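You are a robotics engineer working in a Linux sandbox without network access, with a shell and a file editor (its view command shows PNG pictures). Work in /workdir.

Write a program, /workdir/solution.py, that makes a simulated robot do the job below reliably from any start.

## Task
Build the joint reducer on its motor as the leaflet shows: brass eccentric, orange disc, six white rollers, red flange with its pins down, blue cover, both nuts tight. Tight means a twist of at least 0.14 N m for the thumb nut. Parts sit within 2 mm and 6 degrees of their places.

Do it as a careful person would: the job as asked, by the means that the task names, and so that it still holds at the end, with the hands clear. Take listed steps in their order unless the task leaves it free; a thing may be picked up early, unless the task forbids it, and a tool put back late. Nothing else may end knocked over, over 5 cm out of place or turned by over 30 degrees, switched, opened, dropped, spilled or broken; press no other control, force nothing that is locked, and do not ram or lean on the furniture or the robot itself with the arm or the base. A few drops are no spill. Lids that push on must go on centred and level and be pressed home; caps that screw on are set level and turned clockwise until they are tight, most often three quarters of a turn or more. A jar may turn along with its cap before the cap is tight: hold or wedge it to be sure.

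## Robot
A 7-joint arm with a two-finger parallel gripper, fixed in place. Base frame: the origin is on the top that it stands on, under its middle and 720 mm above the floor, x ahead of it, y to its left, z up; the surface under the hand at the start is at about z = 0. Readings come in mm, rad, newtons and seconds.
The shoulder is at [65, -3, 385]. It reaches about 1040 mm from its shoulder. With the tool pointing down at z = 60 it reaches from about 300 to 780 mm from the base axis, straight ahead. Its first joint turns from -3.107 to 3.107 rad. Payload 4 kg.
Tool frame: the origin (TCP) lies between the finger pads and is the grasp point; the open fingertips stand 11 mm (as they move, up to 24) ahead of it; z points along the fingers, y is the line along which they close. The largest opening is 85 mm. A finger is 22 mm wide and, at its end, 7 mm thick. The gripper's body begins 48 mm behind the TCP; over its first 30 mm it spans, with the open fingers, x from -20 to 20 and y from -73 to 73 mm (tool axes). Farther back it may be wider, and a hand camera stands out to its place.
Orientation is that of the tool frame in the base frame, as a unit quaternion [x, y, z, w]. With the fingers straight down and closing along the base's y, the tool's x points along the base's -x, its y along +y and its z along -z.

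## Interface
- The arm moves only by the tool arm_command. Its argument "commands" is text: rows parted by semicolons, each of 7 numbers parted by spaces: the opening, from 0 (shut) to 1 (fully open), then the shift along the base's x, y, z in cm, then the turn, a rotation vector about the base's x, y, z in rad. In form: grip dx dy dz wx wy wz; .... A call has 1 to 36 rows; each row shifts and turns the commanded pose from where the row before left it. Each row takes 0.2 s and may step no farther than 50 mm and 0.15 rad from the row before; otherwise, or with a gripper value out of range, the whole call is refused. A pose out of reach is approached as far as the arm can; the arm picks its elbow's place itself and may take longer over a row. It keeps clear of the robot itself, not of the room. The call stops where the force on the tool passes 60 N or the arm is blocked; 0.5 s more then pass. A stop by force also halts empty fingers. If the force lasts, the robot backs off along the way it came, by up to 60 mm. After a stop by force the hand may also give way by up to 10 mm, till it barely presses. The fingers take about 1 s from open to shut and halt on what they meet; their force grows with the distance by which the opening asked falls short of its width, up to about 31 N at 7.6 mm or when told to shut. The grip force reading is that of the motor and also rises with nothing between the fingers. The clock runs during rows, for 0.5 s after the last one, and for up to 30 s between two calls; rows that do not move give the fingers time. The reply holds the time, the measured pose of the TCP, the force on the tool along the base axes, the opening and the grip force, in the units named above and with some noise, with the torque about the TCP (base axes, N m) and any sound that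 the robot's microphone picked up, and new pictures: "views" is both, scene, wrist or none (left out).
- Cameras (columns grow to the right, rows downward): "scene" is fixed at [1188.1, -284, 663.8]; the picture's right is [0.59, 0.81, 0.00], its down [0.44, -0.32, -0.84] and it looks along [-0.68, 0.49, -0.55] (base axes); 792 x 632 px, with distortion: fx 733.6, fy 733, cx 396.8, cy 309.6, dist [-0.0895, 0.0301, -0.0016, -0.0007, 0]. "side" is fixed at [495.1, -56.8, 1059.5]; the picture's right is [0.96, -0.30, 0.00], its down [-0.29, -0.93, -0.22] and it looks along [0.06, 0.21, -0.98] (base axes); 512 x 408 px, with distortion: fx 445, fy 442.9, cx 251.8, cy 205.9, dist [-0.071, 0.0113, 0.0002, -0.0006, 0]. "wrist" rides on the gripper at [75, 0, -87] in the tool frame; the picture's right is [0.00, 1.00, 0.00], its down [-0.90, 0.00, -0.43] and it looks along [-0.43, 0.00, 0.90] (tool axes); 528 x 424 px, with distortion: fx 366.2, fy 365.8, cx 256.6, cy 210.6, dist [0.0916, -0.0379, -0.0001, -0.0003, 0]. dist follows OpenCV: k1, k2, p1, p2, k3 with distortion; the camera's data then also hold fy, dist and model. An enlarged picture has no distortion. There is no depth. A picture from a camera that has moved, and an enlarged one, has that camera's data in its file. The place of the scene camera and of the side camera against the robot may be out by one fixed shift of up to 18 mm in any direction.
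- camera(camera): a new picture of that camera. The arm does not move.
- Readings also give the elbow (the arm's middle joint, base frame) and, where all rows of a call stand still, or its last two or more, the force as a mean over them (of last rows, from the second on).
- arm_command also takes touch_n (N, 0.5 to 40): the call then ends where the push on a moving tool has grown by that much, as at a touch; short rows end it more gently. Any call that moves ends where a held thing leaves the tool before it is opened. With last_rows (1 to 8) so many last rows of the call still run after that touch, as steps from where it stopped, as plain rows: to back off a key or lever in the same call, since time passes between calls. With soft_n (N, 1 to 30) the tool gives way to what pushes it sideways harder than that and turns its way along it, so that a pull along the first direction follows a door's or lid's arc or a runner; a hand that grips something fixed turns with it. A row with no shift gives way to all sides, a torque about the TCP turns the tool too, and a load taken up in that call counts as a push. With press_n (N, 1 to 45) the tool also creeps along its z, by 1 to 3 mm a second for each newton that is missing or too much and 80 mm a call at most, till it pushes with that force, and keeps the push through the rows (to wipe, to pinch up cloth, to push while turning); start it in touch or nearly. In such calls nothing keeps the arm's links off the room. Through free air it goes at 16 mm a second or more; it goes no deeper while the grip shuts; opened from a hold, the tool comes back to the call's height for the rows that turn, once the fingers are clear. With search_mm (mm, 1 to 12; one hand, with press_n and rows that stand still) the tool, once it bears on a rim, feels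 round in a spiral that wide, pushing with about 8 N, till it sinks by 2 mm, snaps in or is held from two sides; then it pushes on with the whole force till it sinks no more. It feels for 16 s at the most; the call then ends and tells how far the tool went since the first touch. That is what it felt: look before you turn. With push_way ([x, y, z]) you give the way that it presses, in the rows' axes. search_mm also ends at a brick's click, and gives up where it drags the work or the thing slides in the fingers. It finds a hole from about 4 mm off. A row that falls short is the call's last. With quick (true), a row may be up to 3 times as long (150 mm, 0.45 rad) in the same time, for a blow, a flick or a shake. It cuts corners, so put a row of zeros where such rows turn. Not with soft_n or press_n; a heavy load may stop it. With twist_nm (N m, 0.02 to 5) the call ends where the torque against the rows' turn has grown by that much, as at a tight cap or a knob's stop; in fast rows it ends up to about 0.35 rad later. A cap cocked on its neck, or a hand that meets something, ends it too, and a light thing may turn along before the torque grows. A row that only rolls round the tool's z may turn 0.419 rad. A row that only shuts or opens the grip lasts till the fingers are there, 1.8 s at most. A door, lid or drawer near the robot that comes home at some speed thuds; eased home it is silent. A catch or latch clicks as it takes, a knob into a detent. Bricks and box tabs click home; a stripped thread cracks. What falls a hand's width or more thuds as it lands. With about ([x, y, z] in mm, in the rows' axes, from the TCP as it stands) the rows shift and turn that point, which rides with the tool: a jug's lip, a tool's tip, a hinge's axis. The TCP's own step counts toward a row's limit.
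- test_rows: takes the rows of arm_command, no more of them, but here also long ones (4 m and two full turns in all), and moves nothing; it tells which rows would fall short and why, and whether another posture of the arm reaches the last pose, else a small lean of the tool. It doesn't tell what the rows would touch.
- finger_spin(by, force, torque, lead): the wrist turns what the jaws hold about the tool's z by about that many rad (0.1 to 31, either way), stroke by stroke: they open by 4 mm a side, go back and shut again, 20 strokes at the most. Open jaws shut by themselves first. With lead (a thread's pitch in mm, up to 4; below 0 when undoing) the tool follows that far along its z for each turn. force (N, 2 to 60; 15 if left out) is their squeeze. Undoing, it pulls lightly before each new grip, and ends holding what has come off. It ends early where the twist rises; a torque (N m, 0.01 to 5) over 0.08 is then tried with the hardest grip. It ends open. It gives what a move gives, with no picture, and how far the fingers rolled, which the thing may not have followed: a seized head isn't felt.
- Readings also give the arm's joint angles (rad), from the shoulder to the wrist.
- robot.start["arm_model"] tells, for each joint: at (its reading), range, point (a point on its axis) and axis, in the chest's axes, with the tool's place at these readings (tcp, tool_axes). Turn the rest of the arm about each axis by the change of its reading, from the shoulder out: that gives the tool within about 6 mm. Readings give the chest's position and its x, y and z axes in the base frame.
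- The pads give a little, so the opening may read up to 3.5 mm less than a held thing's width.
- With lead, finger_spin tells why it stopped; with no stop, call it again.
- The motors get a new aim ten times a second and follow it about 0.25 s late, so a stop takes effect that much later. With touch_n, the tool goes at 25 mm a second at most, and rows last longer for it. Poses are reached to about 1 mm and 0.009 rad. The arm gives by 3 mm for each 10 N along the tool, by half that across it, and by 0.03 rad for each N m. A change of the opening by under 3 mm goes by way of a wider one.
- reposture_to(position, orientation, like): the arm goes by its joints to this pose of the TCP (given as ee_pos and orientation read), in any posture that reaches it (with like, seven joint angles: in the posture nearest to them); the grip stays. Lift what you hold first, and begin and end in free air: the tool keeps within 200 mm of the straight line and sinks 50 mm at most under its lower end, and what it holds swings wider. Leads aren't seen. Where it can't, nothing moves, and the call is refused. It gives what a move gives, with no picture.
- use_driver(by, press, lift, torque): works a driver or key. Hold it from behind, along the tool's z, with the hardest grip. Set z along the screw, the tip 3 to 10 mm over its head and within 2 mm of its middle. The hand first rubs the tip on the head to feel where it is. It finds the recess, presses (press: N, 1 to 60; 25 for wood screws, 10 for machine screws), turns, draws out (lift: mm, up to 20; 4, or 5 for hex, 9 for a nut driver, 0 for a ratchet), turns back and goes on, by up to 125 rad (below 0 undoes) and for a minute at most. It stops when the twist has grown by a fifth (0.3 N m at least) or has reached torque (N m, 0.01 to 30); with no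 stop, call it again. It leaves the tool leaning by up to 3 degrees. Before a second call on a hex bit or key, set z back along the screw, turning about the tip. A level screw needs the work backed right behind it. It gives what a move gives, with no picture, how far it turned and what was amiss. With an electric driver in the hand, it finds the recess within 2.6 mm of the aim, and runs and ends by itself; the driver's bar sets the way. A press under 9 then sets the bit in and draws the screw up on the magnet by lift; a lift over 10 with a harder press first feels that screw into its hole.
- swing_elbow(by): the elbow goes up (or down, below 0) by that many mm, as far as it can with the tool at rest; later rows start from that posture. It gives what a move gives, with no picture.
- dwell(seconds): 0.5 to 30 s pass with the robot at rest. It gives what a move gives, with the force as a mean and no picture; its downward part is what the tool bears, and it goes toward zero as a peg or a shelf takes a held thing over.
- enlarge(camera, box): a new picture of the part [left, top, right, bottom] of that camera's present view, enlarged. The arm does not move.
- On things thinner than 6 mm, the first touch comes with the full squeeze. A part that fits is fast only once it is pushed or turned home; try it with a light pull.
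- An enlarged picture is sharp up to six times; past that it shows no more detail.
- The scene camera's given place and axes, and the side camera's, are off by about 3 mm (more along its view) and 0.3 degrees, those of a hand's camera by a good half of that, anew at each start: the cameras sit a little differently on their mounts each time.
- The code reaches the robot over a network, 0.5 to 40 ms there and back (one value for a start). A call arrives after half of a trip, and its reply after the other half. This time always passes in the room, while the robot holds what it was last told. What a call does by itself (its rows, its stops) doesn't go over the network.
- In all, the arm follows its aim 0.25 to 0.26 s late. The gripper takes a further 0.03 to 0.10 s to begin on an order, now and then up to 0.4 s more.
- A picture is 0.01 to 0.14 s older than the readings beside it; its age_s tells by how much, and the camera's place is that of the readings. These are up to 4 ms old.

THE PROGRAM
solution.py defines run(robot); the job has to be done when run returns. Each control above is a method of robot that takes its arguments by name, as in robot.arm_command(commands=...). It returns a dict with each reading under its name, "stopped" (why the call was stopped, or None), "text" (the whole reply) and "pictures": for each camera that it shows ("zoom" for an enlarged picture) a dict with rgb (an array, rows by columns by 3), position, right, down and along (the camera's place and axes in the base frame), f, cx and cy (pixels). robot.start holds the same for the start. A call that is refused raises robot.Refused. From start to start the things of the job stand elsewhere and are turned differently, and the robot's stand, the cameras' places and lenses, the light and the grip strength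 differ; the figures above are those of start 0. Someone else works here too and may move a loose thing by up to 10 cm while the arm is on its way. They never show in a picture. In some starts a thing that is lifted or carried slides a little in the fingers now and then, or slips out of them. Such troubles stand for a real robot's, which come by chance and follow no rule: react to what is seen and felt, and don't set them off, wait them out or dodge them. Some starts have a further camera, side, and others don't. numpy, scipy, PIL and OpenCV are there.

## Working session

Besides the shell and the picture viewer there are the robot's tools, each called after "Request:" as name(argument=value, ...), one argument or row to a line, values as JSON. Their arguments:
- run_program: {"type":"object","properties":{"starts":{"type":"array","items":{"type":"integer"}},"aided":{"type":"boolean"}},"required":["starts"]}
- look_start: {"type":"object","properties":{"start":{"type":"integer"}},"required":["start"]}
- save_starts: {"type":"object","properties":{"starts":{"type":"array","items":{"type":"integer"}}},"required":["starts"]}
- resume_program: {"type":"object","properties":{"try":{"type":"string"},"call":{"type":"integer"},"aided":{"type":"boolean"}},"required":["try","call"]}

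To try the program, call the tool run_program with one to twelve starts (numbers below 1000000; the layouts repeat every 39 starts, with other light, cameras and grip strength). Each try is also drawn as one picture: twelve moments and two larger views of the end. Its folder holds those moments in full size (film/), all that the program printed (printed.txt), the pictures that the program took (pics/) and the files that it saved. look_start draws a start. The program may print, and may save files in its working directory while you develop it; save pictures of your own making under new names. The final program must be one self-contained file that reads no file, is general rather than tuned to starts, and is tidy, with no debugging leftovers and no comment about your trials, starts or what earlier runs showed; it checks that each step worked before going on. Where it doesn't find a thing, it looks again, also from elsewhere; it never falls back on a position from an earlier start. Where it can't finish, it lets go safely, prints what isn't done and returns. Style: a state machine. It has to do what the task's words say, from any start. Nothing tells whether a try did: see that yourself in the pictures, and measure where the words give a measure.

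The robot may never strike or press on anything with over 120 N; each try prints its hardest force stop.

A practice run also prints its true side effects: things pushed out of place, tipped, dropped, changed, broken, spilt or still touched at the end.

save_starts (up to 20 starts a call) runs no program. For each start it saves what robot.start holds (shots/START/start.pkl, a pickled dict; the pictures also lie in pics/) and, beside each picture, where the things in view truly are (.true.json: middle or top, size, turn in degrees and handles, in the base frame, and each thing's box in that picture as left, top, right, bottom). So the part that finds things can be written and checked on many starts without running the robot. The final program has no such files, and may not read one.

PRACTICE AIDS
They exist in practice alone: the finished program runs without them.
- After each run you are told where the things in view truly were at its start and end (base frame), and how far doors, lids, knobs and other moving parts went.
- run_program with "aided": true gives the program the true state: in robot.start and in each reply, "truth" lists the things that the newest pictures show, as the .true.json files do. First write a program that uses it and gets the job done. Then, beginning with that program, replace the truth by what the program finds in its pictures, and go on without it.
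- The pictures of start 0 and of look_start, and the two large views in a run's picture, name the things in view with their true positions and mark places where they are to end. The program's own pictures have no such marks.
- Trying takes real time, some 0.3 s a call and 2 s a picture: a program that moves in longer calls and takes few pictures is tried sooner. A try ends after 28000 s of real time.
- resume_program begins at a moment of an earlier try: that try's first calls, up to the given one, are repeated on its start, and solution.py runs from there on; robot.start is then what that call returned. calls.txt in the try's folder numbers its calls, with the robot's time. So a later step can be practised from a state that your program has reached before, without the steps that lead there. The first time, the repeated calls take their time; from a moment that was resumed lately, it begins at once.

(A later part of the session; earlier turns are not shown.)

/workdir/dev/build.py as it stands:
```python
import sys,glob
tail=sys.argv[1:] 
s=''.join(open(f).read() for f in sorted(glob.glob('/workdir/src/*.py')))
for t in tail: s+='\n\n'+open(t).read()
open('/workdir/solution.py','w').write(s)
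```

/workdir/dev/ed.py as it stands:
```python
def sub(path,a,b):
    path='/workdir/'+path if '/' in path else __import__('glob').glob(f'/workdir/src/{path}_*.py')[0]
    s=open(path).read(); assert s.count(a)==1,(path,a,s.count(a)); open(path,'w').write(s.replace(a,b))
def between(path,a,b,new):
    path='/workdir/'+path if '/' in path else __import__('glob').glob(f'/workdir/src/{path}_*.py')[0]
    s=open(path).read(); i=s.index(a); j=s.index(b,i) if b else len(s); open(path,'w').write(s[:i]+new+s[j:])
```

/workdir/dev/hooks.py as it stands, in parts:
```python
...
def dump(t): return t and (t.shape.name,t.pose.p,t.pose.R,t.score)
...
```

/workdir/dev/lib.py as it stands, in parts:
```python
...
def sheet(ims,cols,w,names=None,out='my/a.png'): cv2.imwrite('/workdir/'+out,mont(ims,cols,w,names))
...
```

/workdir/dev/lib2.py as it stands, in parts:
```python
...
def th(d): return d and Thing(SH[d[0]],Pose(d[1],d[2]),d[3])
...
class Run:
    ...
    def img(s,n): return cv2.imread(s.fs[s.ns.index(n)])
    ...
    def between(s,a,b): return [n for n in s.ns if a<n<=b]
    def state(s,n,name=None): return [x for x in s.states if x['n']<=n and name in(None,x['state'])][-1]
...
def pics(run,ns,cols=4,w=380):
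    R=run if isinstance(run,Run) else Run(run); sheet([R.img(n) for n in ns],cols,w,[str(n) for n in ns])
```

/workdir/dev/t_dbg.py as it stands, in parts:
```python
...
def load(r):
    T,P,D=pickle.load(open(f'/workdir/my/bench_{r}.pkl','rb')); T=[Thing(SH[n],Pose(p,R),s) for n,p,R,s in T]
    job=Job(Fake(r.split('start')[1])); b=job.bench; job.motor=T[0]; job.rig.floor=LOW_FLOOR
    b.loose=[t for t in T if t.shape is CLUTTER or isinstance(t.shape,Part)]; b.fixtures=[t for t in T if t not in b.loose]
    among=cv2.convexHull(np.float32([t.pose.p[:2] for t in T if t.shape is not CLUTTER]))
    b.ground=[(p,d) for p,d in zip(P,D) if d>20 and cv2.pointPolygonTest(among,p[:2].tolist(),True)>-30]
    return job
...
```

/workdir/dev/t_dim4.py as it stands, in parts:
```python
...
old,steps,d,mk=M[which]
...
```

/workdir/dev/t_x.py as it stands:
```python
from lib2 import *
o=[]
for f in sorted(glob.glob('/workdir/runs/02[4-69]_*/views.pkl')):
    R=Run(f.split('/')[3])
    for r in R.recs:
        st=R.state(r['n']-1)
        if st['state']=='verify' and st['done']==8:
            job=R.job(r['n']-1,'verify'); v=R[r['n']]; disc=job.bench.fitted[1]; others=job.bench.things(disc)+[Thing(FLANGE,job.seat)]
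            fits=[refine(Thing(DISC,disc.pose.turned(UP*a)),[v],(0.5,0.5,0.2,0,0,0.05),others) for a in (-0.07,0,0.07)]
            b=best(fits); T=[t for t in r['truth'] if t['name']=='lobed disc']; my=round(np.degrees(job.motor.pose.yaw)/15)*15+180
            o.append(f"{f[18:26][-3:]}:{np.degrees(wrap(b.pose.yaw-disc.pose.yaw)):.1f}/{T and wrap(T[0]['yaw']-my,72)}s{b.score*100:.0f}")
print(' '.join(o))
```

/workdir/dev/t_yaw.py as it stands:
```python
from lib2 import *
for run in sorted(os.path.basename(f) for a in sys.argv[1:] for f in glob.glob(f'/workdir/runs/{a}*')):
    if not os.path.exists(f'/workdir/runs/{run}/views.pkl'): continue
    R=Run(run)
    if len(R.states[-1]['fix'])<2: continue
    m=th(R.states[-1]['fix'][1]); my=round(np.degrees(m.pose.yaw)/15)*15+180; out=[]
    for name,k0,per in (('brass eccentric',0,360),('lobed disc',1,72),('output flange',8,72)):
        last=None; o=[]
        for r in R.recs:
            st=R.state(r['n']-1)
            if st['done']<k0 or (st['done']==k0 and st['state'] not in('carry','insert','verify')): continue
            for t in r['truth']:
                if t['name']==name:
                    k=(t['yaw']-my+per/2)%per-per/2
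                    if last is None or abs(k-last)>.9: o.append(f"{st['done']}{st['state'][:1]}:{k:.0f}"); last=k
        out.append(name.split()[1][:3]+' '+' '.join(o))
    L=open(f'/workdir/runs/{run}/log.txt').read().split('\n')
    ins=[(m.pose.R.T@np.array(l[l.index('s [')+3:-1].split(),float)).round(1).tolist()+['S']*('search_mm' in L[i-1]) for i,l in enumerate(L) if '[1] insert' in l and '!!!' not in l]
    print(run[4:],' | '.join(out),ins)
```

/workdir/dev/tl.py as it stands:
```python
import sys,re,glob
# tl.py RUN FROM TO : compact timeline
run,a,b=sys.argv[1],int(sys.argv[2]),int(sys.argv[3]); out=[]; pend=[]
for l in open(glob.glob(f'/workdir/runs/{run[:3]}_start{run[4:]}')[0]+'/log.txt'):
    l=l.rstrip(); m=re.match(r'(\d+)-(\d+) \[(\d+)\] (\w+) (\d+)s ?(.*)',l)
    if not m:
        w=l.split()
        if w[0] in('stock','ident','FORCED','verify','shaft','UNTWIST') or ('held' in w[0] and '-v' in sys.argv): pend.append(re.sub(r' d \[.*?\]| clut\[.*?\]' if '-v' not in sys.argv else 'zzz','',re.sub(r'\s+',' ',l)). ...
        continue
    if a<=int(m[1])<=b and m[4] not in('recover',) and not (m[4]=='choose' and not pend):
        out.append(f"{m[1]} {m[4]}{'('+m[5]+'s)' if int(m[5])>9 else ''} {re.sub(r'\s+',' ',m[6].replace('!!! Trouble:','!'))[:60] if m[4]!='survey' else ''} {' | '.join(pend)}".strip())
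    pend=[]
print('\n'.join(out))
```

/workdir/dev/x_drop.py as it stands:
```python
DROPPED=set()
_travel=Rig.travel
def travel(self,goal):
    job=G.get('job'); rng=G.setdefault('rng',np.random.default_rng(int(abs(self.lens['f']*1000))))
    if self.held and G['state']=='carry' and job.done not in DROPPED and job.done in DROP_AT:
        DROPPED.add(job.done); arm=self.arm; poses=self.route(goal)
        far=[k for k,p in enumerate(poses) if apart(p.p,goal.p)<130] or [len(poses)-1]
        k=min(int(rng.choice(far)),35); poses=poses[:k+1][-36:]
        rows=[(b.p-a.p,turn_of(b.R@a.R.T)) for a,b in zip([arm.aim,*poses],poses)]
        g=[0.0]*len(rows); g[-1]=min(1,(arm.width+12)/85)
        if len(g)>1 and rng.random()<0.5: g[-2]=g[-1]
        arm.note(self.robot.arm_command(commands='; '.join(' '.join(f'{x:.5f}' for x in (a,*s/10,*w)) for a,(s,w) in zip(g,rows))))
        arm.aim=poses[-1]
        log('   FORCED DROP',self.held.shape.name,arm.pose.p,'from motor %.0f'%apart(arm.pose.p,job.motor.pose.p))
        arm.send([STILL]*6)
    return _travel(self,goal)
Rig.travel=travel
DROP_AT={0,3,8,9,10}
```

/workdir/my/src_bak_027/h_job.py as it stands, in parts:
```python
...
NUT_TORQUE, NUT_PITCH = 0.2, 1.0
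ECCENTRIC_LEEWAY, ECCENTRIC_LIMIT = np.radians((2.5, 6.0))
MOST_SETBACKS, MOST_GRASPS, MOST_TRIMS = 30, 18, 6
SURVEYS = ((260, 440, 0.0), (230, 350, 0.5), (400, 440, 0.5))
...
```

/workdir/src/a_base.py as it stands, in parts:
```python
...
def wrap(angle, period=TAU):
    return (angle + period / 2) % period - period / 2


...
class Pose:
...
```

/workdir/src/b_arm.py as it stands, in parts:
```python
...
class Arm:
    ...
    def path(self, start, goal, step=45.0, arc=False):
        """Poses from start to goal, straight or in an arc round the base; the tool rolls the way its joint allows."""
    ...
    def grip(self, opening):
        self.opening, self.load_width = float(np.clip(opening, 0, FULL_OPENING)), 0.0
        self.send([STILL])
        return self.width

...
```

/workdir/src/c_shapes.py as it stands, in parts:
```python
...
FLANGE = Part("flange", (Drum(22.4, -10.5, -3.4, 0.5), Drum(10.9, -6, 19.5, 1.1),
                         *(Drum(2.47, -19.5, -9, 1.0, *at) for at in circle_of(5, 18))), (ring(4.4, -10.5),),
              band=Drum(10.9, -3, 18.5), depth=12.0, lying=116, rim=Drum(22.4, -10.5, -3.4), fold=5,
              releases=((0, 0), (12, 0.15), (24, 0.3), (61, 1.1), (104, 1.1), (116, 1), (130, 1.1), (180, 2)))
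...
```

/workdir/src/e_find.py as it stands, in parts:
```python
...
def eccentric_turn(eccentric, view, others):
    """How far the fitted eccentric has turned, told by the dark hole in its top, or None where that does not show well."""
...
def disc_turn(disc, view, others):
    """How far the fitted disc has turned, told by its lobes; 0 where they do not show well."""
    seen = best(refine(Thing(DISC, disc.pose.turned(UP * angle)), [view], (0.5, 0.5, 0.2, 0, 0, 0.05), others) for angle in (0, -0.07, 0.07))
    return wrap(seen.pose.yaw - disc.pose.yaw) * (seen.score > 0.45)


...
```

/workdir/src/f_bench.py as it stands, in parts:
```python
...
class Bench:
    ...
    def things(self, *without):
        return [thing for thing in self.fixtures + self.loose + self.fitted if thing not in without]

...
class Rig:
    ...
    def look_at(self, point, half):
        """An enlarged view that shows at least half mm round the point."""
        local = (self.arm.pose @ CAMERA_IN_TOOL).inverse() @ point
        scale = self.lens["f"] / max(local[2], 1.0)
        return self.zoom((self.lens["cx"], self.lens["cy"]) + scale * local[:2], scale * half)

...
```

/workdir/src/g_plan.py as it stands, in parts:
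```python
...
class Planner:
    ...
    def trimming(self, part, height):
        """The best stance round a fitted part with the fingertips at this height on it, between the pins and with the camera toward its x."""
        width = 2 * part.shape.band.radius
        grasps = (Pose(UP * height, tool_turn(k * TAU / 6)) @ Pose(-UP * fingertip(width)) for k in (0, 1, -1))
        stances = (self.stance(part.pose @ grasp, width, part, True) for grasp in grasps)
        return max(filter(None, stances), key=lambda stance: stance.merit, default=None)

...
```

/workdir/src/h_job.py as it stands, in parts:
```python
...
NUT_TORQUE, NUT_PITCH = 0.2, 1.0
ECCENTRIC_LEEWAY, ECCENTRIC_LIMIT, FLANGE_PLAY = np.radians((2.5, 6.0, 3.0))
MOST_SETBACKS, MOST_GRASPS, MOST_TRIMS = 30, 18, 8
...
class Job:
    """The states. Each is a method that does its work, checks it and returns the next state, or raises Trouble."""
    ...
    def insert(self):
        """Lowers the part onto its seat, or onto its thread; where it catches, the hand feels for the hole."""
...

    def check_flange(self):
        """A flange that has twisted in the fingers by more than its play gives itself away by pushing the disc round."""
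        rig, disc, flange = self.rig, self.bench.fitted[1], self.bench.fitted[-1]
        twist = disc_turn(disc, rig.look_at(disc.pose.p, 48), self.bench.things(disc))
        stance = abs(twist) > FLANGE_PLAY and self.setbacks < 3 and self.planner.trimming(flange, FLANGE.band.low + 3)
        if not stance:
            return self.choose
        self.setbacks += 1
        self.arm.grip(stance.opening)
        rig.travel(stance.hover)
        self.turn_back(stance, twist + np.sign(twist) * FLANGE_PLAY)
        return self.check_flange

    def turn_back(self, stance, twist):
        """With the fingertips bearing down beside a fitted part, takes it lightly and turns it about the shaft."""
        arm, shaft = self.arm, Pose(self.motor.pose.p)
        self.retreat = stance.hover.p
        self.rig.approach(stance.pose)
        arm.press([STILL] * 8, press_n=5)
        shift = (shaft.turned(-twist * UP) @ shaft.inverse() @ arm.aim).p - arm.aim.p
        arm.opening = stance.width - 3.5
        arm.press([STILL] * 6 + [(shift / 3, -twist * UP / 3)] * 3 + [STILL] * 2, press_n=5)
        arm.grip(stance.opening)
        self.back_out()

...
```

```bash
cd /workdir && python3 dev/digest.py 031 | grep -v -e UNTWIST -e press_n | cut -c1-330; grep -h TWIST runs/031*/log.txt | grep -v UNTW | tr '\n' ' '; cd dev; OMP_NUM_THREADS=1 python3 t_yaw.py 031
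```

```text
## 031_start351
   133-134 [3] carry 2s !!! Dropped: the part slipped out of the fingers
   stock + roll[508 108   8]t88s72  -
   311-312 [6] set_down 1s !!! Dropped: the part slipped out of the fingers
   stock + roll[572  95   9]t86s72  -
   stock +   - roll[534 247   7]t89s43
   ident e79 d81 r74 r68 r71 r74 r71 r69 r72 r72 r68 r73 r71 r70 r70 f77 c81 c80 n53 n55 | held min 0.46 | ver 73 76 63 67 65 65 66 62 72 71 56 58 | spin 15.3 12.3 9.65! 14.8 15.7 6.94! | srch s1.7/[] s5.7/7.0 s1.7/2.0 p111/0.2 469:it sank and bear sD-4.8/-5,-10 sD-5.4/-5,-2 sD-2.0/0,6 573:it sank and bear
## 031_start352
   165-166 [4] carry 2s !!! Dropped: the part slipped out of the fingers
   stock + roll[462 309   7]t98s73  -
   ident e77 d81 r72 r72 r74 r70 r78 r73 r74 r66 r74 f77 f82 c75 c82 n59 n56 n60 | held min 0.49 | ver 74 77 72 71 72 69 68 64 71 72 54 58 | spin 15.0 12.5 9.65! 14.8 15.7 6.96! | srch 90:it sank and bear 148:it sank and bear 190:it sank and bear 242:it sank and bear 271:it sank and bear 318:it sank and bear s4.0/4.0 s5.2/5.0 s0
## 031_start355
   stock + nut[-51 227  15]t8s47 clut[  9 206   0]  -
   stock + roll[128 318  11]t56s53  - roll[127 304  11]t75s62
   ident e81 d82 r74 r72 r68 r76 r74 r74 r78 r72 f78 c79 c86 n64 n60 | held min 0.50 | ver 75 72 70 72 71 69 66 63 75 73 59 59 | spin 15.0 15.7 6.51! 15.0 15.7 6.51! | srch s3.4/3.0 s3.4/3.0 s2.3/2.0 p107/0.3 349:it sank and bear sD7.2/7,9 sD2.3/3,-1
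## 031_start357
   85-94 [0] insert 0s !!! Trouble: the eccentric does not go home
   held 97 [-0.4  0.  20. ] d [-0.   0.1 -1.8] [ 0.  -0.9 -0.3] s0.34 w18.3 err[ 0.1 -0.3 -4.8] truetilt 40 < 95-99 [0] carry 2s 
   held 99 [-0.4 -0.  18.7] d [ 0.  -0.1 -1.3] [ 0.  -8.5 -0.2] s0.33 w18.3 err[ 0.3  0.6 -3.5] truetilt 39 < 95-99 [0] carry 2s 
   held 101 [-0.1 -0.  16.2] d [ 0.3  0.  -2.6] [ 0.1 -9.  -0.8] s0.43 w18.3 err[ 0.  -1.4 -0.3] truetilt 31 < 99-109 [0] set_down 1s 
   ident e78 e82 e82 d80 r68 r69 r70 r71 r71 r74 r65 f76 c81 c80 n59 n70 n70 n63 n61 | held min 0.33 | ver 76 74 68 70 68 68 62 58 72 73 55 58 | spin 15.1 15.7 6.51! 15.0 15.7 6.96! | srch 91: 93: 355:it sank and bear s3.4/4.0 s1.1/1.0 p70/-0.0 sD4.7/5,7 sD2.9/3,-1 612:
## 031_start358
   held 86 [ 1.  -0.1 17.9] d [-2.1  0.2 -0.5] [-0.1 -1.2 -0.3] s0.72 w54.3 err[2.8 1.6 0. ] truetilt 0 < 76-87 [1] pick 1s 
   129-140 [3] pick 0s !!! Dropped: the part slipped out of the fingers
   stock + roll[550 393   8]t89s84  -
   stock + ecce[232 -97  10]t23s77  -
   stock + roll[126 313   6]t93s57  - roll[135 304  10]t74s70
   held 334 [-0.5  0.4 18. ] d [ 0.   0.1 -1.1] [0.  2.7 0. ] s0.47 w13.2 err[ 0.5  1.6 -0.1] truetilt 91 < 331-339 [7] set_down 1s 
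   held 352 [ 0.1  0.5 25.6] d [-1.   0.5  0. ] [ 0.   0.1 -0. ] s0.32 w14.0 err[ 0.1  1.5 -1.4] truetilt 90 < 345-353 [7] pick 1s 
   held 567 [ 0.4  0.3 24.8] d [-0.5  0.3  0.1] [-0.   0.1 -0. ] s0.40 w24.5 err[0.7 0.6 0.1] truetilt 90 < 557-568 [11] pick 1s 
   ident e66 d75 r74 r70 r67 r71 r75 r65 r73 r58 r71 r70 r72 r69 f79 c84 c85 n51 n65 n60 n62 | held min 0.32 | ver 69 73 64 68 67 69 63 62 72 72 57 60 | spin 15.0 15.7 6.51! 14.6 12.5 10.5! | srch 219:it sank and bear s6.9/7.1 s3.4/4.1 s2.3/1.1 p48/-0.5 sD5.5/5,7 sD1.1/3,-1 599:it sank and bear
## 031_start378
   241-250 [5] pick 0s !!! Trouble: the fingers did not get the roller
   251-256 [5] inspect 6s !!! Trouble: there is no roller where one was seen
   stock + roll[581  21  10]t0s80  -
   held 446 [ 3.5  0.4 30.2] d [-0.   0.  -0.1] [-2.7 -0.  -5.9] s0.70 w22.2 err[ 0.  -1.3  0. ] truetilt 1 < 443-454 [8] set_down 2s 
   stock + roll[401 -20   9]t80s48  -
   stock +   - roll[401 -20   9]t80s48
   stock + roll[124 281  10]t71s41  -
   ident e77 d82 d83 r66 r70 r77 r76 r71 r1 r54 r67 r70 r61 f70 f79 c76 c66 n64 n70 n69 | held min 0.50 | ver 79 81 60 73 70 63 64 61 72 71 63 64 | spin 14.3 12.5 10.5! 17.9 12.7 6.96! | srch s-1.7/-2.0 s6.3/6.0 s5.7/6.0 s18.3/4.0 s-6.3/-6.0 s0.6/-0.0 p4/-0.1 p37/-0.1 sD-0.2/-0,-0 584:it sank and bear 613:it sank and bear
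   TWIST 9    TWIST 9    TWIST -8    TWIST -8    TWIST -7    TWIST -7 start351 ecc 0c:0 0v:1 8c:7 8c:2 8v:1 9c:5 9c:13 | dis 1c:0 8v:-5 9c:0 9v:1 | fla 8c:-9 8v:-10 9c:-2 9c:6 [[-0.4, 0.1, 0.5]]
start352 ecc 0c:1 1v:4 8c:5 8c:0 | dis 1c:0 1v:1 8c:0 | fla 8c:-3 8v:-2 [[-0.7, -0.1, 0.3, 'S']]
start355 ecc 0c:0 0v:1 1v:3 8c:2 8v:7 9c:0 | dis 1c:0 8v:7 9c:3 | fla 8c:8 8v:9 9c:-1 [[0.0, -0.4, 0.7]]
start357 ecc 0c:0 0c:6 0c:5 0c:0 1v:2 5v:4 8c:1 9c:-1 | dis 1c:0 5v:2 8v:5 9c:3 | fla 8c:8 8v:7 9c:-1 [[0.2, -0.5, -1.2]]
start358 ecc 0c:2 0v:1 1v:7 8c:4 8c:1 8v:2 9c:-7 | dis 1c:0 8v:5 9c:3 | fla 8c:7 9c:-1 [[0.1, -0.2, 0.8]]
start378 ecc 0c:0 0v:-1 1v:-2 8c:6 8c:4 8c:-6 8c:0 | dis 1c:0 | fla 8c:0 [[0.1, -0.0, -0.7]]
```

```bash
cd /workdir && sed -n '/\[0\] choose/,/\[0\] verify/p' runs/031_start357/log.txt | cut -c1-210 | head -42; cd dev; OMP_NUM_THREADS=1 python3 t_x.py >/dev/null; cat > t_y.py <<'EOF'
from lib2 import *
R=Run('031_start378'); ns=[r['n'] for r in R.recs if R.state(r['n']-1)['state']=='check_eccentric']; print(ns)
R2=Run('031_start357')
sheet([R.img(n) for n in ns[2:5]]+[R2.img(n) for n in R2.between(78,101)[:3]],3,420,[str(n) for n in ns[2:5]+R2.between(78,101)[:3]])
EOF
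OMP_NUM_THREADS=1 python3 t_y.py
```

```text
42-42 [0] choose 0s ecce[890 191   6]t0s76
   ident [44] ecce[890 191   7]t0s78 d [ 0.2 -0.3  0.6] err[-1.3 -0.4  0.8] truetilt 0
42-45 [0] inspect 1s 
45-45 [0] plan 4s seat=False lean30 m1.42 w18 o27 h[-9.   0.  20.9]
   held 55 [-10.   -0.   20.9] d [ 0.2 -0.  -0. ] [ 0.  -0.5 -0. ] s0.66 w18.2 err[-1.8  0.3 -0.1] truetilt 0
45-57 [0] pick 0s 
   held 59 [-9.8 -0.  20.6] d [ 0.3  0.  -0.3] [ 0.1  0.4 -0.1] s0.78 w18.2 err[-1.4  0.2  0. ] truetilt 1
      64 arm_command {'touch_n': 3} p [576.7   1.9  29. ] w 18.2 |  stopped in row 3: the force on the tool changed by as much as was asked; the commanded pose now lies on the row's line, as far along as the to
57-66 [0] set_down 1s 
   ident [71, 69] ecce[575   0   6]t0s82 d [-0.2 -0.1 -0.3] err[-1.8 -0.2  0.4] truetilt 0
66-72 [0] inspect 1s 
72-72 [0] plan 1s seat=True lean0 m1.75 w18 o27 h[ 0.   0.  21.9]
   held 82 [-0.5 -0.1 22.1] d [-0.6 -0.1 -0.1] [-0.  -0.1  0.2] s0.69 w18.3 err[-0.6  0.3 -0.1] truetilt 0
72-83 [0] pick 0s 
   held 85 [-0.4 -0.1 21.9] d [ 0.1  0.  -0.2] [-0.1 -0.2  0.2] s0.65 w18.3 err[-1.9 -0.1 -0.1] truetilt 0
83-85 [0] carry 2s 
      90 arm_command {'touch_n': 8} p [580.1 204.9 110.8] w 18.3 |  stopped in row 5: the force on the tool changed by as much as was asked; the commanded pose now lies on the row's line, as far along as the to
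      91 arm_command {'push_way': [0, 0, -1], 'press_n': 12, 'search_mm': 3} p [581.7 205.3 106.5] w 18.3 | 
      93 arm_command {'push_way': [0, 0, -1], 'press_n': 12, 'search_mm': 3} p [585.6 207.1 106. ] w 18.3 | 
85-94 [0] insert 0s !!! Trouble: the eccentric does not go home
94-95 [0] recover 0s 
   held 97 [-0.4  0.  20. ] d [-0.   0.1 -1.8] [ 0.  -0.9 -0.3] s0.34 w18.3 err[ 0.1 -0.3 -4.8] truetilt 40
   held 99 [-0.4 -0.  18.7] d [ 0.  -0.1 -1.3] [ 0.  -8.5 -0.2] s0.33 w18.3 err[ 0.3  0.6 -3.5] truetilt 39
95-99 [0] carry 2s 
   held 101 [-0.1 -0.  16.2] d [ 0.3  0.  -2.6] [ 0.1 -9.  -0.8] s0.43 w18.3 err[ 0.  -1.4 -0.3] truetilt 31
      107 arm_command {'touch_n': 3} p [511.6 306.5  25.6] w 18.3 |  stopped in row 3: the force on the tool changed by as much as was asked; the commanded pose now lies on the row's line, as far along as the t
99-109 [0] set_down 1s 
   ident [114, 112] ecce[508 310   6]t0s82 d [-3.4  4.9 -2.6] err[-1.3  0.3  0.2] truetilt 0
109-115 [0] inspect 2s 
115-115 [0] plan 1s seat=True lean0 m1.75 w18 o27 h[ 0.   0.  21.9]
   held 125 [-0.3 -0.1 21.7] d [-0.1 -0.1 -0.2] [-0.  -0.3  0. ] s0.70 w17.5 err[-1.7  0.   0.1] truetilt 0
115-126 [0] pick 0s 
   held 128 [-0.2 -0.1 21.6] d [ 0.1  0.  -0.2] [-0.  -0.1  0.1] s0.63 w17.5 err[-2.1  0.3 -0.1] truetilt 0
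126-128 [0] carry 1s 
      134 arm_command {'touch_n': 8} p [577.2 205.4  99.3] w 17.5 |  stopped in row 6: the force on the tool changed by as much as was asked; the commanded pose now lies on the row's line, as far along as the t
128-135 [0] insert 0s [ 0.4  0.9 -0.1]
   verify [-0.1 -0.   0.7] yaw0.3 s0.76 [76, 69, 12, 13, 7, -2, -4, -6, -4, -3] err[-1.9  0.3  0.7] truetilt 0
135-137 [1] verify 1s 
137-137 [1] choose 0s disc[710 250  22]t0s90
   ident [142, 140] disc[710 250  22]t0s80 d [ 0.3  0.2 -0.3] err[0.4 1.  0. ] truetilt 0
137-143 [1] inspect 2s 
143-143 [1] plan 1s seat=True lean0 m1.75 w54 o63 h[ 2.5  0.  17.6]
[368, 378, 390, 401, 411, 424]
```

View /workdir/my/a.png

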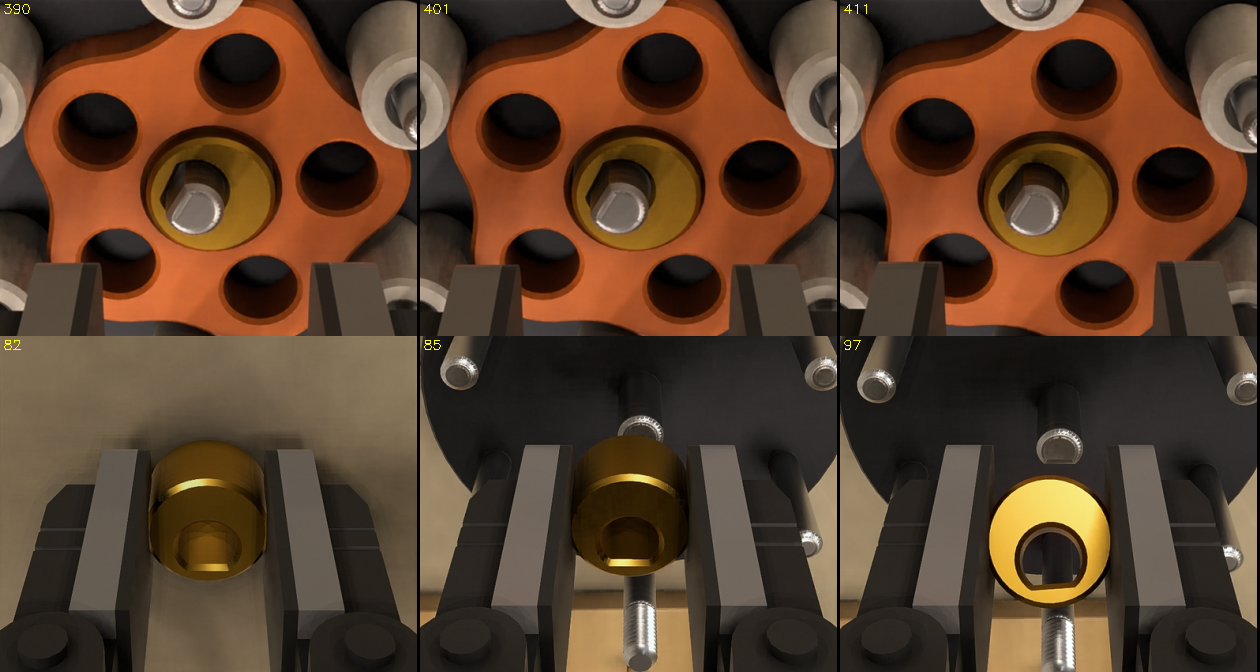

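```bash
cd /workdir/dev && cat > mk_ecc.py <<'EOF'
from lib2 import *
D=[]
for f in sorted(glob.glob('/workdir/runs/02[4-9]_*/views.pkl')+glob.glob('/workdir/runs/03*_*/views.pkl')):
    R=Run(f.split('/')[3])
    for r in R.recs:
        st=R.state(r['n']-1); T=[t for t in r['truth'] if t['name']=='brass eccentric']
        if st['state']=='check_eccentric' and T:
            e=th(st['fitted'][0]); D.append((f.split('/')[3],r['n'],wrap(T[0]['yaw']+180-np.degrees(e.pose.yaw),360),np.degrees(wrap(Pose(*r['tool']).yaw-e.pose.yaw))))
pickle.dump(D,open('/workdir/my/ecc.pkl','wb')); print(len(D))
EOF
cat > t_ecc5.py <<'EOF'
from lib2 import *
from itertools import groupby
D=pickle.load(open('/workdir/my/ecc.pkl','rb'))
def one(a):
    run,ds=a; R=Run(run); o=[]
    for _,n,true,head in ds:
        job=R.job(n-1,'check_eccentric'); e=job.bench.fitted[0]; y=eccentric_turn(e,R[n],job.bench.things(e))
        o.append((run,n,true,head,np.nan if y is None else np.degrees(y)-true))
    return o
if __name__=='__main__':
    from multiprocessing import Pool
    with Pool(2) as p: O=sum(p.map(one,[(k,list(g)) for k,g in groupby(D,lambda d:d[0])]),[])
    for name,sel in (('front',lambda h:abs(h)<30),('side',lambda h:abs(h)>=30)):
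        E=np.array([o[4] for o in O if sel(o[3])]); print(name,len(E),'none',np.isnan(E).sum(),'median|e| %.2f'%np.nanmedian(abs(E)),'p90 %.2f'%np.nanpercentile(abs(E),90))
    print([(o[0],o[1],round(o[2]),round(o[3]),round(o[4],1)) for o in O if not abs(o[4])<2.2])
EOF
export OMP_NUM_THREADS=1; python3 mk_ecc.py; time python3 t_ecc5.py
```

```text
203
front 0 none 0 median|e| nan p90 nan
side 203 none 0 median|e| 0.33 p90 0.99
[('030_start373', 595, -4, -60, np.float64(2.3)), ('031_start378', 401, 4, -60, np.float64(14.3))]
numpy/lib/_nanfunctions_impl.py:1214: RuntimeWarning: Mean of empty slice
  return np.nanmean(a, axis, out=out, keepdims=keepdims)
numpy/lib/_nanfunctions_impl.py:1616: RuntimeWarning: Mean of empty slice
  return np.nanmean(a, axis, out=out, keepdims=keepdims)

real	1m40.843s
user	2m30.156s
sys	0m2.692s
```

```bash
cd /workdir && cat > /tmp/e3.py <<'EOF'
import sys; sys.path.insert(0,'/workdir/dev')
from ed import *
between('h','    def check_flange(self):','    def turn_back','''    def check_flange(self):
        """A flange that has twisted in the fingers gives itself away by pushing the disc round; it is turned back through its play."""
        rig, disc, flange = self.rig, self.bench.fitted[1], self.bench.fitted[-1]
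        twist = disc_turn(disc, rig.look_at(disc.pose.p, 48), self.bench.things(disc))
        stance = abs(twist) > DISC_LEEWAY and self.planner.trimming(flange, FLANGE.band.low + 3)
        if stance:
            self.arm.grip(stance.opening)
            rig.travel(stance.hover)
            self.turn_back(stance, np.sign(twist) * (FLANGE_PLAY + 2 * max(0, abs(twist) - DISC_PLAY)))
        return self.choose

''')
sub('h','''ECCENTRIC_LEEWAY, ECCENTRIC_LIMIT, FLANGE_PLAY = np.radians((2.5, 6.0, 3.0))''','''ECCENTRIC_LEEWAY, ECCENTRIC_LIMIT = np.radians((2.5, 6.0))
DISC_LEEWAY, DISC_PLAY, FLANGE_PLAY = np.radians((3.0, 5.3, 4.5))''')
EOF
python3 /tmp/e3.py; ls shots/32/pics; python3 - <<'EOF'
import cv2,numpy as np,glob
o=[]
for n in range(39):
    im=cv2.imread(f'/workdir/shots/{n}/pics/000_wrist.png'); o.append((n,int(np.median(im)),round(float((im.max(axis=2)>=254).mean()),2)))
print(sorted(o,key=lambda x:-x[2])[:6], sorted(o,key=lambda x:x[1])[:5])
o=[]
for f in glob.glob('/workdir/runs/0[123]*/pics/000_wrist.png'):
    im=cv2.imread(f); o.append((f.split('/')[3],int(np.median(im)),round(float((im.max(axis=2)>=254).mean()),2)))
print(len(o),sorted(o,key=lambda x:-x[2])[:8], sorted(o,key=lambda x:x[1])[:5])
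EOF
```

```text
000_scene.json
000_scene.png
000_scene.true.json
000_side.json
000_side.png
000_side.true.json
000_wrist.json
000_wrist.png
000_wrist.true.json
[(32, 254, 0.71), (31, 174, 0.1), (6, 141, 0.04), (13, 118, 0.01), (0, 133, 0.0), (1, 106, 0.0)] [(26, 91, 0.0), (18, 93, 0.0), (29, 93, 0.0), (17, 96, 0.0), (16, 98, 0.0)]
109 [('011_start32', 254, 0.71), ('019_start32', 254, 0.71), ('019_start217', 148, 0.12), ('018_start217', 148, 0.12), ('018_start231', 138, 0.08), ('022_start271', 130, 0.05), ('016_start6', 141, 0.04), ('011_start6', 141, 0.04)] [('018_start197', 81, 0.0), ('022_start265', 90, 0.0), ('011_start26', 91, 0.0), ('019_start18', 93, 0.0), ('014_start29', 93, 0.0)]
```

```bash
cd /workdir && cat >> dev/x_drop.py <<'EOF'
_start=Job.start
def start(self):
    rng=np.random.default_rng(int(abs(self.rig.lens['f']*977)))
    DROP_AT.clear()
    if np.median(self.rig.lens['rgb'])<240: DROP_AT.update(int(k) for k in rng.choice([0,1,2,4,6,7,8,9,10,11],3,replace=False))
    return _start(self)
start.__name__='start'; Job.start=start
EOF
python3 dev/build.py dev/hooks.py dev/x_drop.py
```

```text
(no output)
```

Request:
run_program(
  starts=[32,359,361,364,365,366],
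  aided=true,
)

```text
start 32: the program ran to its end; ended at 632 s after 274 calls; force stops 0; side effects: none; picture: runs/032_start32/film.png
truly, at the start (base frame, mm): brass eccentric middle [793.0, 133.0, 6.0], turned -159.0 degrees; lobed disc middle [690.0, 268.0, 22.0], turned 24.0 degrees; ring roller middle [503.0, 164.0, 10.0], turned -127.0 degrees; ring roller middle [426.0, 366.0, 10.0], turned -147.0 degrees; ring roller middle [562.0, 392.0, 10.0], turned -6.0 degrees; ring roller middle [609.0, 282.0, 7.0], turned -88.0 degrees; ring roller middle [621.0, 248.0, 10.0], turned -173.0 degrees; ring roller middle [452.0, 292.0, 7.0], turned 84.0 degrees; output flange middle [574.0, 155.0, 20.0], turned -71.0 degrees; reducer cover middle [834.0, 262.0, 9.0], turned 34.0 degrees; thumb nut middle [393.0, 147.0, 13.0], turned 4.0 degrees; thumb nut middle [303.0, 83.0, 13.0], turned -10.0 degrees
truly, at the end (base frame, mm): brass eccentric middle [527.0, 255.0, 78.0], turned -1.0 degrees; lobed disc middle [690.0, 268.0, 22.0], turned 24.0 degrees; ring roller middle [503.0, 164.0, 10.0], turned -127.0 degrees; ring roller middle [426.0, 366.0, 10.0], turned -147.0 degrees; ring roller middle [562.0, 392.0, 10.0], turned -6.0 degrees; ring roller middle [609.0, 282.0, 7.0], turned -88.0 degrees; ring roller middle [621.0, 248.0, 10.0], turned -173.0 degrees; ring roller middle [452.0, 292.0, 7.0], turned 84.0 degrees; output flange middle [574.0, 155.0, 20.0], turned -71.0 degrees; reducer cover middle [834.0, 262.0, 9.0], turned 34.0 degrees; thumb nut middle [393.0, 147.0, 13.0], turned 4.0 degrees; thumb nut middle [303.0, 83.0, 13.0], turned -10.0 degrees
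Not done: disc, roller, roller, roller, roller, roller, roller, flange, cover, nut, nut
calls 274 cpu 444 1:inspect:isc where one was seen 1:inspect:ler where one was seen 1:inspect:isc where one was seen 1:inspect:ric where one was seen 1:inspect:isc where one was seen 1:inspect:isc where one was seen 1:inspect:isc where one was seen 1:inspect:isc where one was seen 1:inspect:isc where one was seen 1:survey:uld not be looked over 1:inspect:isc where one was seen 1:inspect:isc where one was seen 1:ins

start 359: the program ran to its end; ended at 1660 s after 742 calls; force stops 0; side effects: none; picture: runs/032_start359/film.png
truly, at the start (base frame, mm): brass eccentric middle [589.0, 207.0, 6.0], turned 177.0 degrees; lobed disc middle [650.0, 353.0, 22.0], turned 44.0 degrees; ring roller middle [335.0, 293.0, 19.0], turned 61.0 degrees; ring roller middle [345.0, 53.0, 10.0], turned -176.0 degrees; ring roller middle [430.0, 230.0, 10.0], turned 37.0 degrees; ring roller middle [552.0, 347.0, 10.0], turned 65.0 degrees; ring roller middle [437.0, 311.0, 10.0], turned 100.0 degrees; ring roller middle [507.0, 426.0, 10.0], turned -157.0 degrees; output flange middle [500.0, 150.0, 20.0], turned 10.0 degrees; reducer cover middle [804.0, 320.0, 9.0], turned 89.0 degrees; thumb nut middle [486.0, 324.0, 13.0], turned 56.0 degrees; thumb nut middle [427.0, 392.0, 13.0], turned -44.0 degrees
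truly, at the end (base frame, mm): brass eccentric middle [528.0, 255.0, 78.0], turned 2.0 degrees; lobed disc middle [529.0, 256.0, 77.0], turned -144.0 degrees; ring roller middle [558.0, 255.0, 82.0], turned -29.0 degrees; ring roller middle [542.0, 284.0, 82.0], turned -161.0 degrees; ring roller middle [508.0, 227.0, 82.0], turned 99.0 degrees; ring roller middle [508.0, 284.0, 82.0], turned -43.0 degrees; ring roller middle [492.0, 255.0, 82.0], turned -5.0 degrees; ring roller middle [542.0, 227.0, 82.0], turned 128.0 degrees; output flange middle [525.0, 255.0, 95.0], turned 72.0 degrees; reducer cover middle [526.0, 255.0, 101.0], turned -60.0 degrees; thumb nut middle [492.0, 255.0, 111.0], turned -75.0 degrees; thumb nut middle [558.0, 255.0, 111.0], turned -70.0 degrees; disc holder middle [667.0, 326.0, 11.0], turned 29.0 degrees; peg holder middle [346.0, 259.0, 8.0], turned 0.0 degrees; reducer leaflet middle [603.0, 583.0, 133.0], turned 0.0 degrees
The reducer is built.
calls 742 cpu 383 1:carry:ped out of the fingers 2:inspect:ler where one was seen 6:carry:ped out of the fingers 8:carry:ped out of the fingers

start 361: the program ran to its end; ended at 1454 s after 645 calls; force stops 0; side effects: none; picture: runs/032_start361/film.png
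truly, at the start (base frame, mm): brass eccentric middle [712.0, 183.0, 9.0], turned 174.0 degrees; lobed disc middle [713.0, 297.0, 22.0], turned 15.0 degrees; ring roller middle [538.0, 135.0, 10.0], turned 70.0 degrees; ring roller middle [505.0, 92.0, 10.0], turned 72.0 degrees; ring roller middle [517.0, 350.0, 10.0], turned 92.0 degrees; ring roller middle [564.0, 172.0, 10.0], turned 64.0 degrees; ring roller middle [629.0, 270.0, 18.0], turned 112.0 degrees; ring roller middle [682.0, 134.0, 10.0], turned 56.0 degrees; output flange middle [764.0, 72.0, 20.0], turned 128.0 degrees; reducer cover middle [846.0, 393.0, 9.0], turned -48.0 degrees; thumb nut middle [539.0, 406.0, 13.0], turned 77.0 degrees; thumb nut middle [575.0, 361.0, 13.0], turned -9.0 degrees
truly, at the end (base frame, mm): brass eccentric middle [578.0, 255.0, 78.0], turned -1.0 degrees; lobed disc middle [579.0, 256.0, 77.0], turned -144.0 degrees; ring roller middle [591.0, 227.0, 82.0], turned 11.0 degrees; ring roller middle [592.0, 284.0, 82.0], turned -18.0 degrees; ring roller middle [608.0, 255.0, 82.0], turned 18.0 degrees; ring roller middle [542.0, 255.0, 82.0], turned 154.0 degrees; ring roller middle [558.0, 227.0, 82.0], turned -29.0 degrees; ring roller middle [558.0, 284.0, 82.0], turned -99.0 degrees; output flange middle [575.0, 255.0, 95.0], turned 72.0 degrees; reducer cover middle [575.0, 255.0, 101.0], turned 1.0 degrees; thumb nut middle [608.0, 255.0, 111.0], turned 49.0 degrees; thumb nut middle [542.0, 255.0, 111.0], turned -79.0 degrees; disc holder middle [715.0, 267.0, 11.0], turned 1.0 degrees; peg holder middle [410.0, 265.0, 8.0], turned 0.0 degrees; reducer leaflet middle [523.0, 566.0, 133.0], turned 2.0 degrees
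The reducer is built.
calls 645 cpu 307 1:carry:ped out of the fingers 6:carry:ped out of the fingers 7:pick:the roller has moved 8:carry:ped out of the fingers

start 364: the program ran to its end; ended at 1597 s after 702 calls; force stops 0; side effects: none; picture: runs/032_start364/film.png
truly, at the start (base frame, mm): brass eccentric middle [625.0, 177.0, 6.0], turned 39.0 degrees; lobed disc middle [722.0, 254.0, 22.0], turned -4.0 degrees; ring roller middle [227.0, 204.0, 10.0], turned -112.0 degrees; ring roller middle [390.0, 316.0, 10.0], turned 75.0 degrees; ring roller middle [474.0, 340.0, 10.0], turned 14.0 degrees; ring roller middle [355.0, 319.0, 10.0], turned 9.0 degrees; ring roller middle [278.0, 256.0, 7.0], turned -117.0 degrees; ring roller middle [431.0, 398.0, 10.0], turned 30.0 degrees; output flange middle [748.0, 410.0, 20.0], turned 1.0 degrees; reducer cover middle [559.0, 388.0, 9.0], turned -7.0 degrees; thumb nut middle [274.0, 366.0, 13.0], turned -86.0 degrees; thumb nut middle [451.0, 116.0, 13.0], turned 10.0 degrees; peg holder middle [349.0, 201.0, 8.0], turned -3.0 degrees; disc holder middle [713.0, 224.0, 11.0], turned -19.0 degrees
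truly, at the end (base frame, mm): brass eccentric middle [528.0, 255.0, 78.0], turned 0.0 degrees; lobed disc middle [526.0, 255.0, 77.0], turned 0.0 degrees; ring roller middle [542.0, 284.0, 82.0], turned 24.0 degrees; ring roller middle [509.0, 226.0, 82.0], turned -43.0 degrees; ring roller middle [492.0, 255.0, 82.0], turned -150.0 degrees; ring roller middle [558.0, 255.0, 82.0], turned 25.0 degrees; ring roller middle [509.0, 284.0, 82.0], turned -2.0 degrees; ring roller middle [542.0, 227.0, 82.0], turned -30.0 degrees; output flange middle [525.0, 255.0, 95.0], turned -144.0 degrees; reducer cover middle [525.0, 255.0, 101.0], turned -60.0 degrees; thumb nut middle [558.0, 255.0, 111.0], turned -121.0 degrees; thumb nut middle [492.0, 255.0, 111.0], turned -40.0 degrees; disc holder middle [713.0, 224.0, 11.0], turned -19.0 degrees; peg holder middle [349.0, 201.0, 8.0], turned -3.0 degrees; reducer leaflet middle [513.0, 575.0, 133.0], turned 1.0 degrees
The reducer is built.
calls 702 cpu 438 1:carry:ped out of the fingers 1:inspect:ler where one was seen 1:inspect:isc where one was seen 1:pick:the disc has moved 1:pick:the disc has moved 1:inspect:isc where one was seen 6:carry:ped out of the fingers 8:carry:ped out of the fingers 8:pick:the hand met something

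start 365: the program ran to its end; ended at 1130 s after 718 calls; force stops 0; side effects: cy flange on the floor; picture: runs/032_start365/film.png
truly, at the start (base frame, mm): brass eccentric middle [815.0, 425.0, 6.0], turned 157.0 degrees; lobed disc middle [687.0, 240.0, 22.0], turned 3.0 degrees; ring roller middle [364.0, 265.0, 19.0], turned 141.0 degrees; ring roller middle [326.0, 377.0, 10.0], turned -6.0 degrees; ring roller middle [315.0, 140.0, 10.0], turned 43.0 degrees; ring roller middle [433.0, 75.0, 10.0], turned 52.0 degrees; ring roller middle [472.0, 160.0, 10.0], turned -111.0 degrees; ring roller middle [484.0, 357.0, 10.0], turned -129.0 degrees; output flange middle [782.0, 125.0, 20.0], turned -148.0 degrees; reducer cover middle [784.0, 360.0, 9.0], turned 24.0 degrees; thumb nut middle [585.0, 315.0, 13.0], turned -166.0 degrees; thumb nut middle [627.0, 415.0, 13.0], turned -146.0 degrees; reducer leaflet middle [465.0, 561.0, 133.0], turned -2.0 degrees; peg holder middle [360.0, 265.0, 8.0], turned 0.0 degrees; power connector middle [195.0, 240.0, 11.0], turned -5.0 degrees; plug-in relay middle [145.0, 310.0, 17.0], turned 6.0 degrees
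truly, at the end (base frame, mm): 
Not done: flange, cover, nut, nut
calls 718 cpu 382 1:carry:ped out of the fingers 6:carry:ped out of the fingers 8:carry:ped out of the fingers

start 366: the program ran to its end; ended at 1380 s after 592 calls; force stops 0; side effects: none; picture: runs/032_start366/film.png
truly, at the start (base frame, mm): brass eccentric middle [459.0, 332.0, 6.0], turned -52.0 degrees; lobed disc middle [680.0, 356.0, 22.0], turned -8.0 degrees; ring roller middle [218.0, 206.0, 10.0], turned 172.0 degrees; ring roller middle [259.0, 291.0, 10.0], turned -37.0 degrees; ring roller middle [309.0, 468.0, 10.0], turned 79.0 degrees; ring roller middle [519.0, 99.0, 10.0], turned -42.0 degrees; ring roller middle [623.0, 129.0, 10.0], turned -1.0 degrees; ring roller middle [572.0, 87.0, 10.0], turned -122.0 degrees; output flange middle [856.0, 106.0, 20.0], turned -178.0 degrees; reducer cover middle [826.0, 303.0, 9.0], turned 159.0 degrees; thumb nut middle [500.0, 389.0, 13.0], turned 126.0 degrees; thumb nut middle [507.0, 142.0, 13.0], turned 26.0 degrees; peg holder middle [360.0, 265.0, 8.0], turned 0.0 degrees; reducer leaflet middle [610.0, 571.0, 133.0], turned -3.0 degrees; power connector middle [195.0, 240.0, 11.0], turned -5.0 degrees; plug-in relay middle [145.0, 310.0, 17.0], turned 6.0 degrees
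truly, at the end (base frame, mm): brass eccentric middle [528.0, 255.0, 78.0], turned 1.0 degrees; lobed disc middle [526.0, 256.0, 77.0], turned 0.0 degrees; ring roller middle [508.0, 284.0, 82.0], turned 144.0 degrees; ring roller middle [558.0, 255.0, 82.0], turned -22.0 degrees; ring roller middle [542.0, 284.0, 82.0], turned 11.0 degrees; ring roller middle [492.0, 256.0, 82.0], turned -132.0 degrees; ring roller middle [508.0, 227.0, 82.0], turned -121.0 degrees; ring roller middle [541.0, 227.0, 82.0], turned 178.0 degrees; output flange middle [525.0, 256.0, 95.0], turned -72.0 degrees; reducer cover middle [525.0, 256.0, 101.0], turned 60.0 degrees; thumb nut middle [558.0, 255.0, 111.0], turned 101.0 degrees; thumb nut middle [492.0, 255.0, 111.0], turned -25.0 degrees; disc holder middle [670.0, 326.0, 11.0], turned -23.0 degrees; peg holder middle [360.0, 265.0, 8.0], turned 0.0 degrees; reducer leaflet middle [610.0, 571.0, 133.0], turned -3.0 degrees
The reducer is built.
calls 592 cpu 328 1:carry:ped out of the fingers 6:carry:ped out of the fingers 7:pick:the roller has moved 7:inspect:ler where one was seen 8:carry:ped out of the fingers 8:pick:the flange has moved
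```

```bash
cd /workdir && python3 dev/tl.py 032_32 0 130 | cut -c1-420 | head -24; cd dev; cat > t_y.py <<'EOF'
from lib2 import *
R=Run('032_start32'); ns=[r['n'] for r in R.recs if R.state(r['n']-1)['state']=='survey'][:6]+[r['n'] for r in R.recs if R.state(r['n']-1)['state']=='inspect'][:6]
pics(R,ns,4,350)
EOF
OMP_NUM_THREADS=1 python3 t_y.py
```

```text
0 start  UNTWIST [543.1 5.3 358.5] [-0.5 0.6 -0.9 1.4 0.5 1.4 2.7]
2 find_motor(11s)
9 measure_motor
18 survey(85s)  stock + cove[834 262 10]t0s83 disc[129 -118 28]t90s87 flan[573 156 20]t0s78 ecce[792 134 7]t0s74 ecce[194 242 11]t89s47 ecce[65 2
46 inspect  ident [50, 48] ecce[791 134 7]t0s52 err[-1.6 0.6 0.8] T0
51 plan seat=False lean15 m1.24 w18 o27 h[-6. 0. 20.9]
51 pick
60 set_down
70 inspect  ident [75, 73] ecce[584 57 7]t0s63 err[-0.8 1.2 1.1] T0
76 plan seat=True lean0 m1.75 w18 o27 h[ 0. 0. 21.9]
76 pick
87 carry
89 insert [-1.3 -0.6 -0.2]
97 verify  verify [-0.1 0. 1.4] yaw-1.6 s0.79 [79, 71, 15, 12, 8, 0, -3, -4, -8, -6] err[0.3 0.9 1.4] T0
99 inspect(16s)  ident [104, 102] disc[137 -126 25]t58s75 err[-553.5 -394.4 3.3] T0 | stock + disc[140 -161 28]t90s66 ecce[107 -135 11]t43s60 roll[97 -171 12]t43s67 roll[32 -201 7]t82s51 -
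105 plan
105 make_room inspect disc[ 140 -161 28]t90s66 None
105 inspect ! there is no disc where one was seen ident [109, 107] disc[131 -157 24]t90s39 err[-559.4 -425. 2. ] T0
109 inspect(13s)  ident [113, 111] disc[156 -125 23]t57s82 err[-534.2 -393.3 0.6] T0 | stock + disc[51 -192 25]t98s71 roll[104 -181 7]t90s64 nut[62 -210 18]t151s44 - ecce[107 -135 11]t43s60 roll[97 -171 12]t43s67 rol
114 plan
114 make_room inspect roll[ 104 -181 7]t90s64 None
114 inspect ! there is no roller where one was seen ident [118, 116] nut[119 -182 12]t68s24 err[-183.8 -265.1 -1.4] T0
118 inspect ! there is no disc where one was seen ident [122, 120] disc[63 -188 28]t61s34 err[-627. -455.8 5.7] T0
122 inspect(17s)  ident [126, 124] disc[138 -137 23]t44s82 err[-551.7 -405.1 1.4] T0 | stock + disc[103 -209 27]t90s68 disc[27 -180 28]t91s82 ecce[164 -148 32]t49s66 roll[65 -219 11]t45s69 - ecce[65 219 11]t53s56 nut
```

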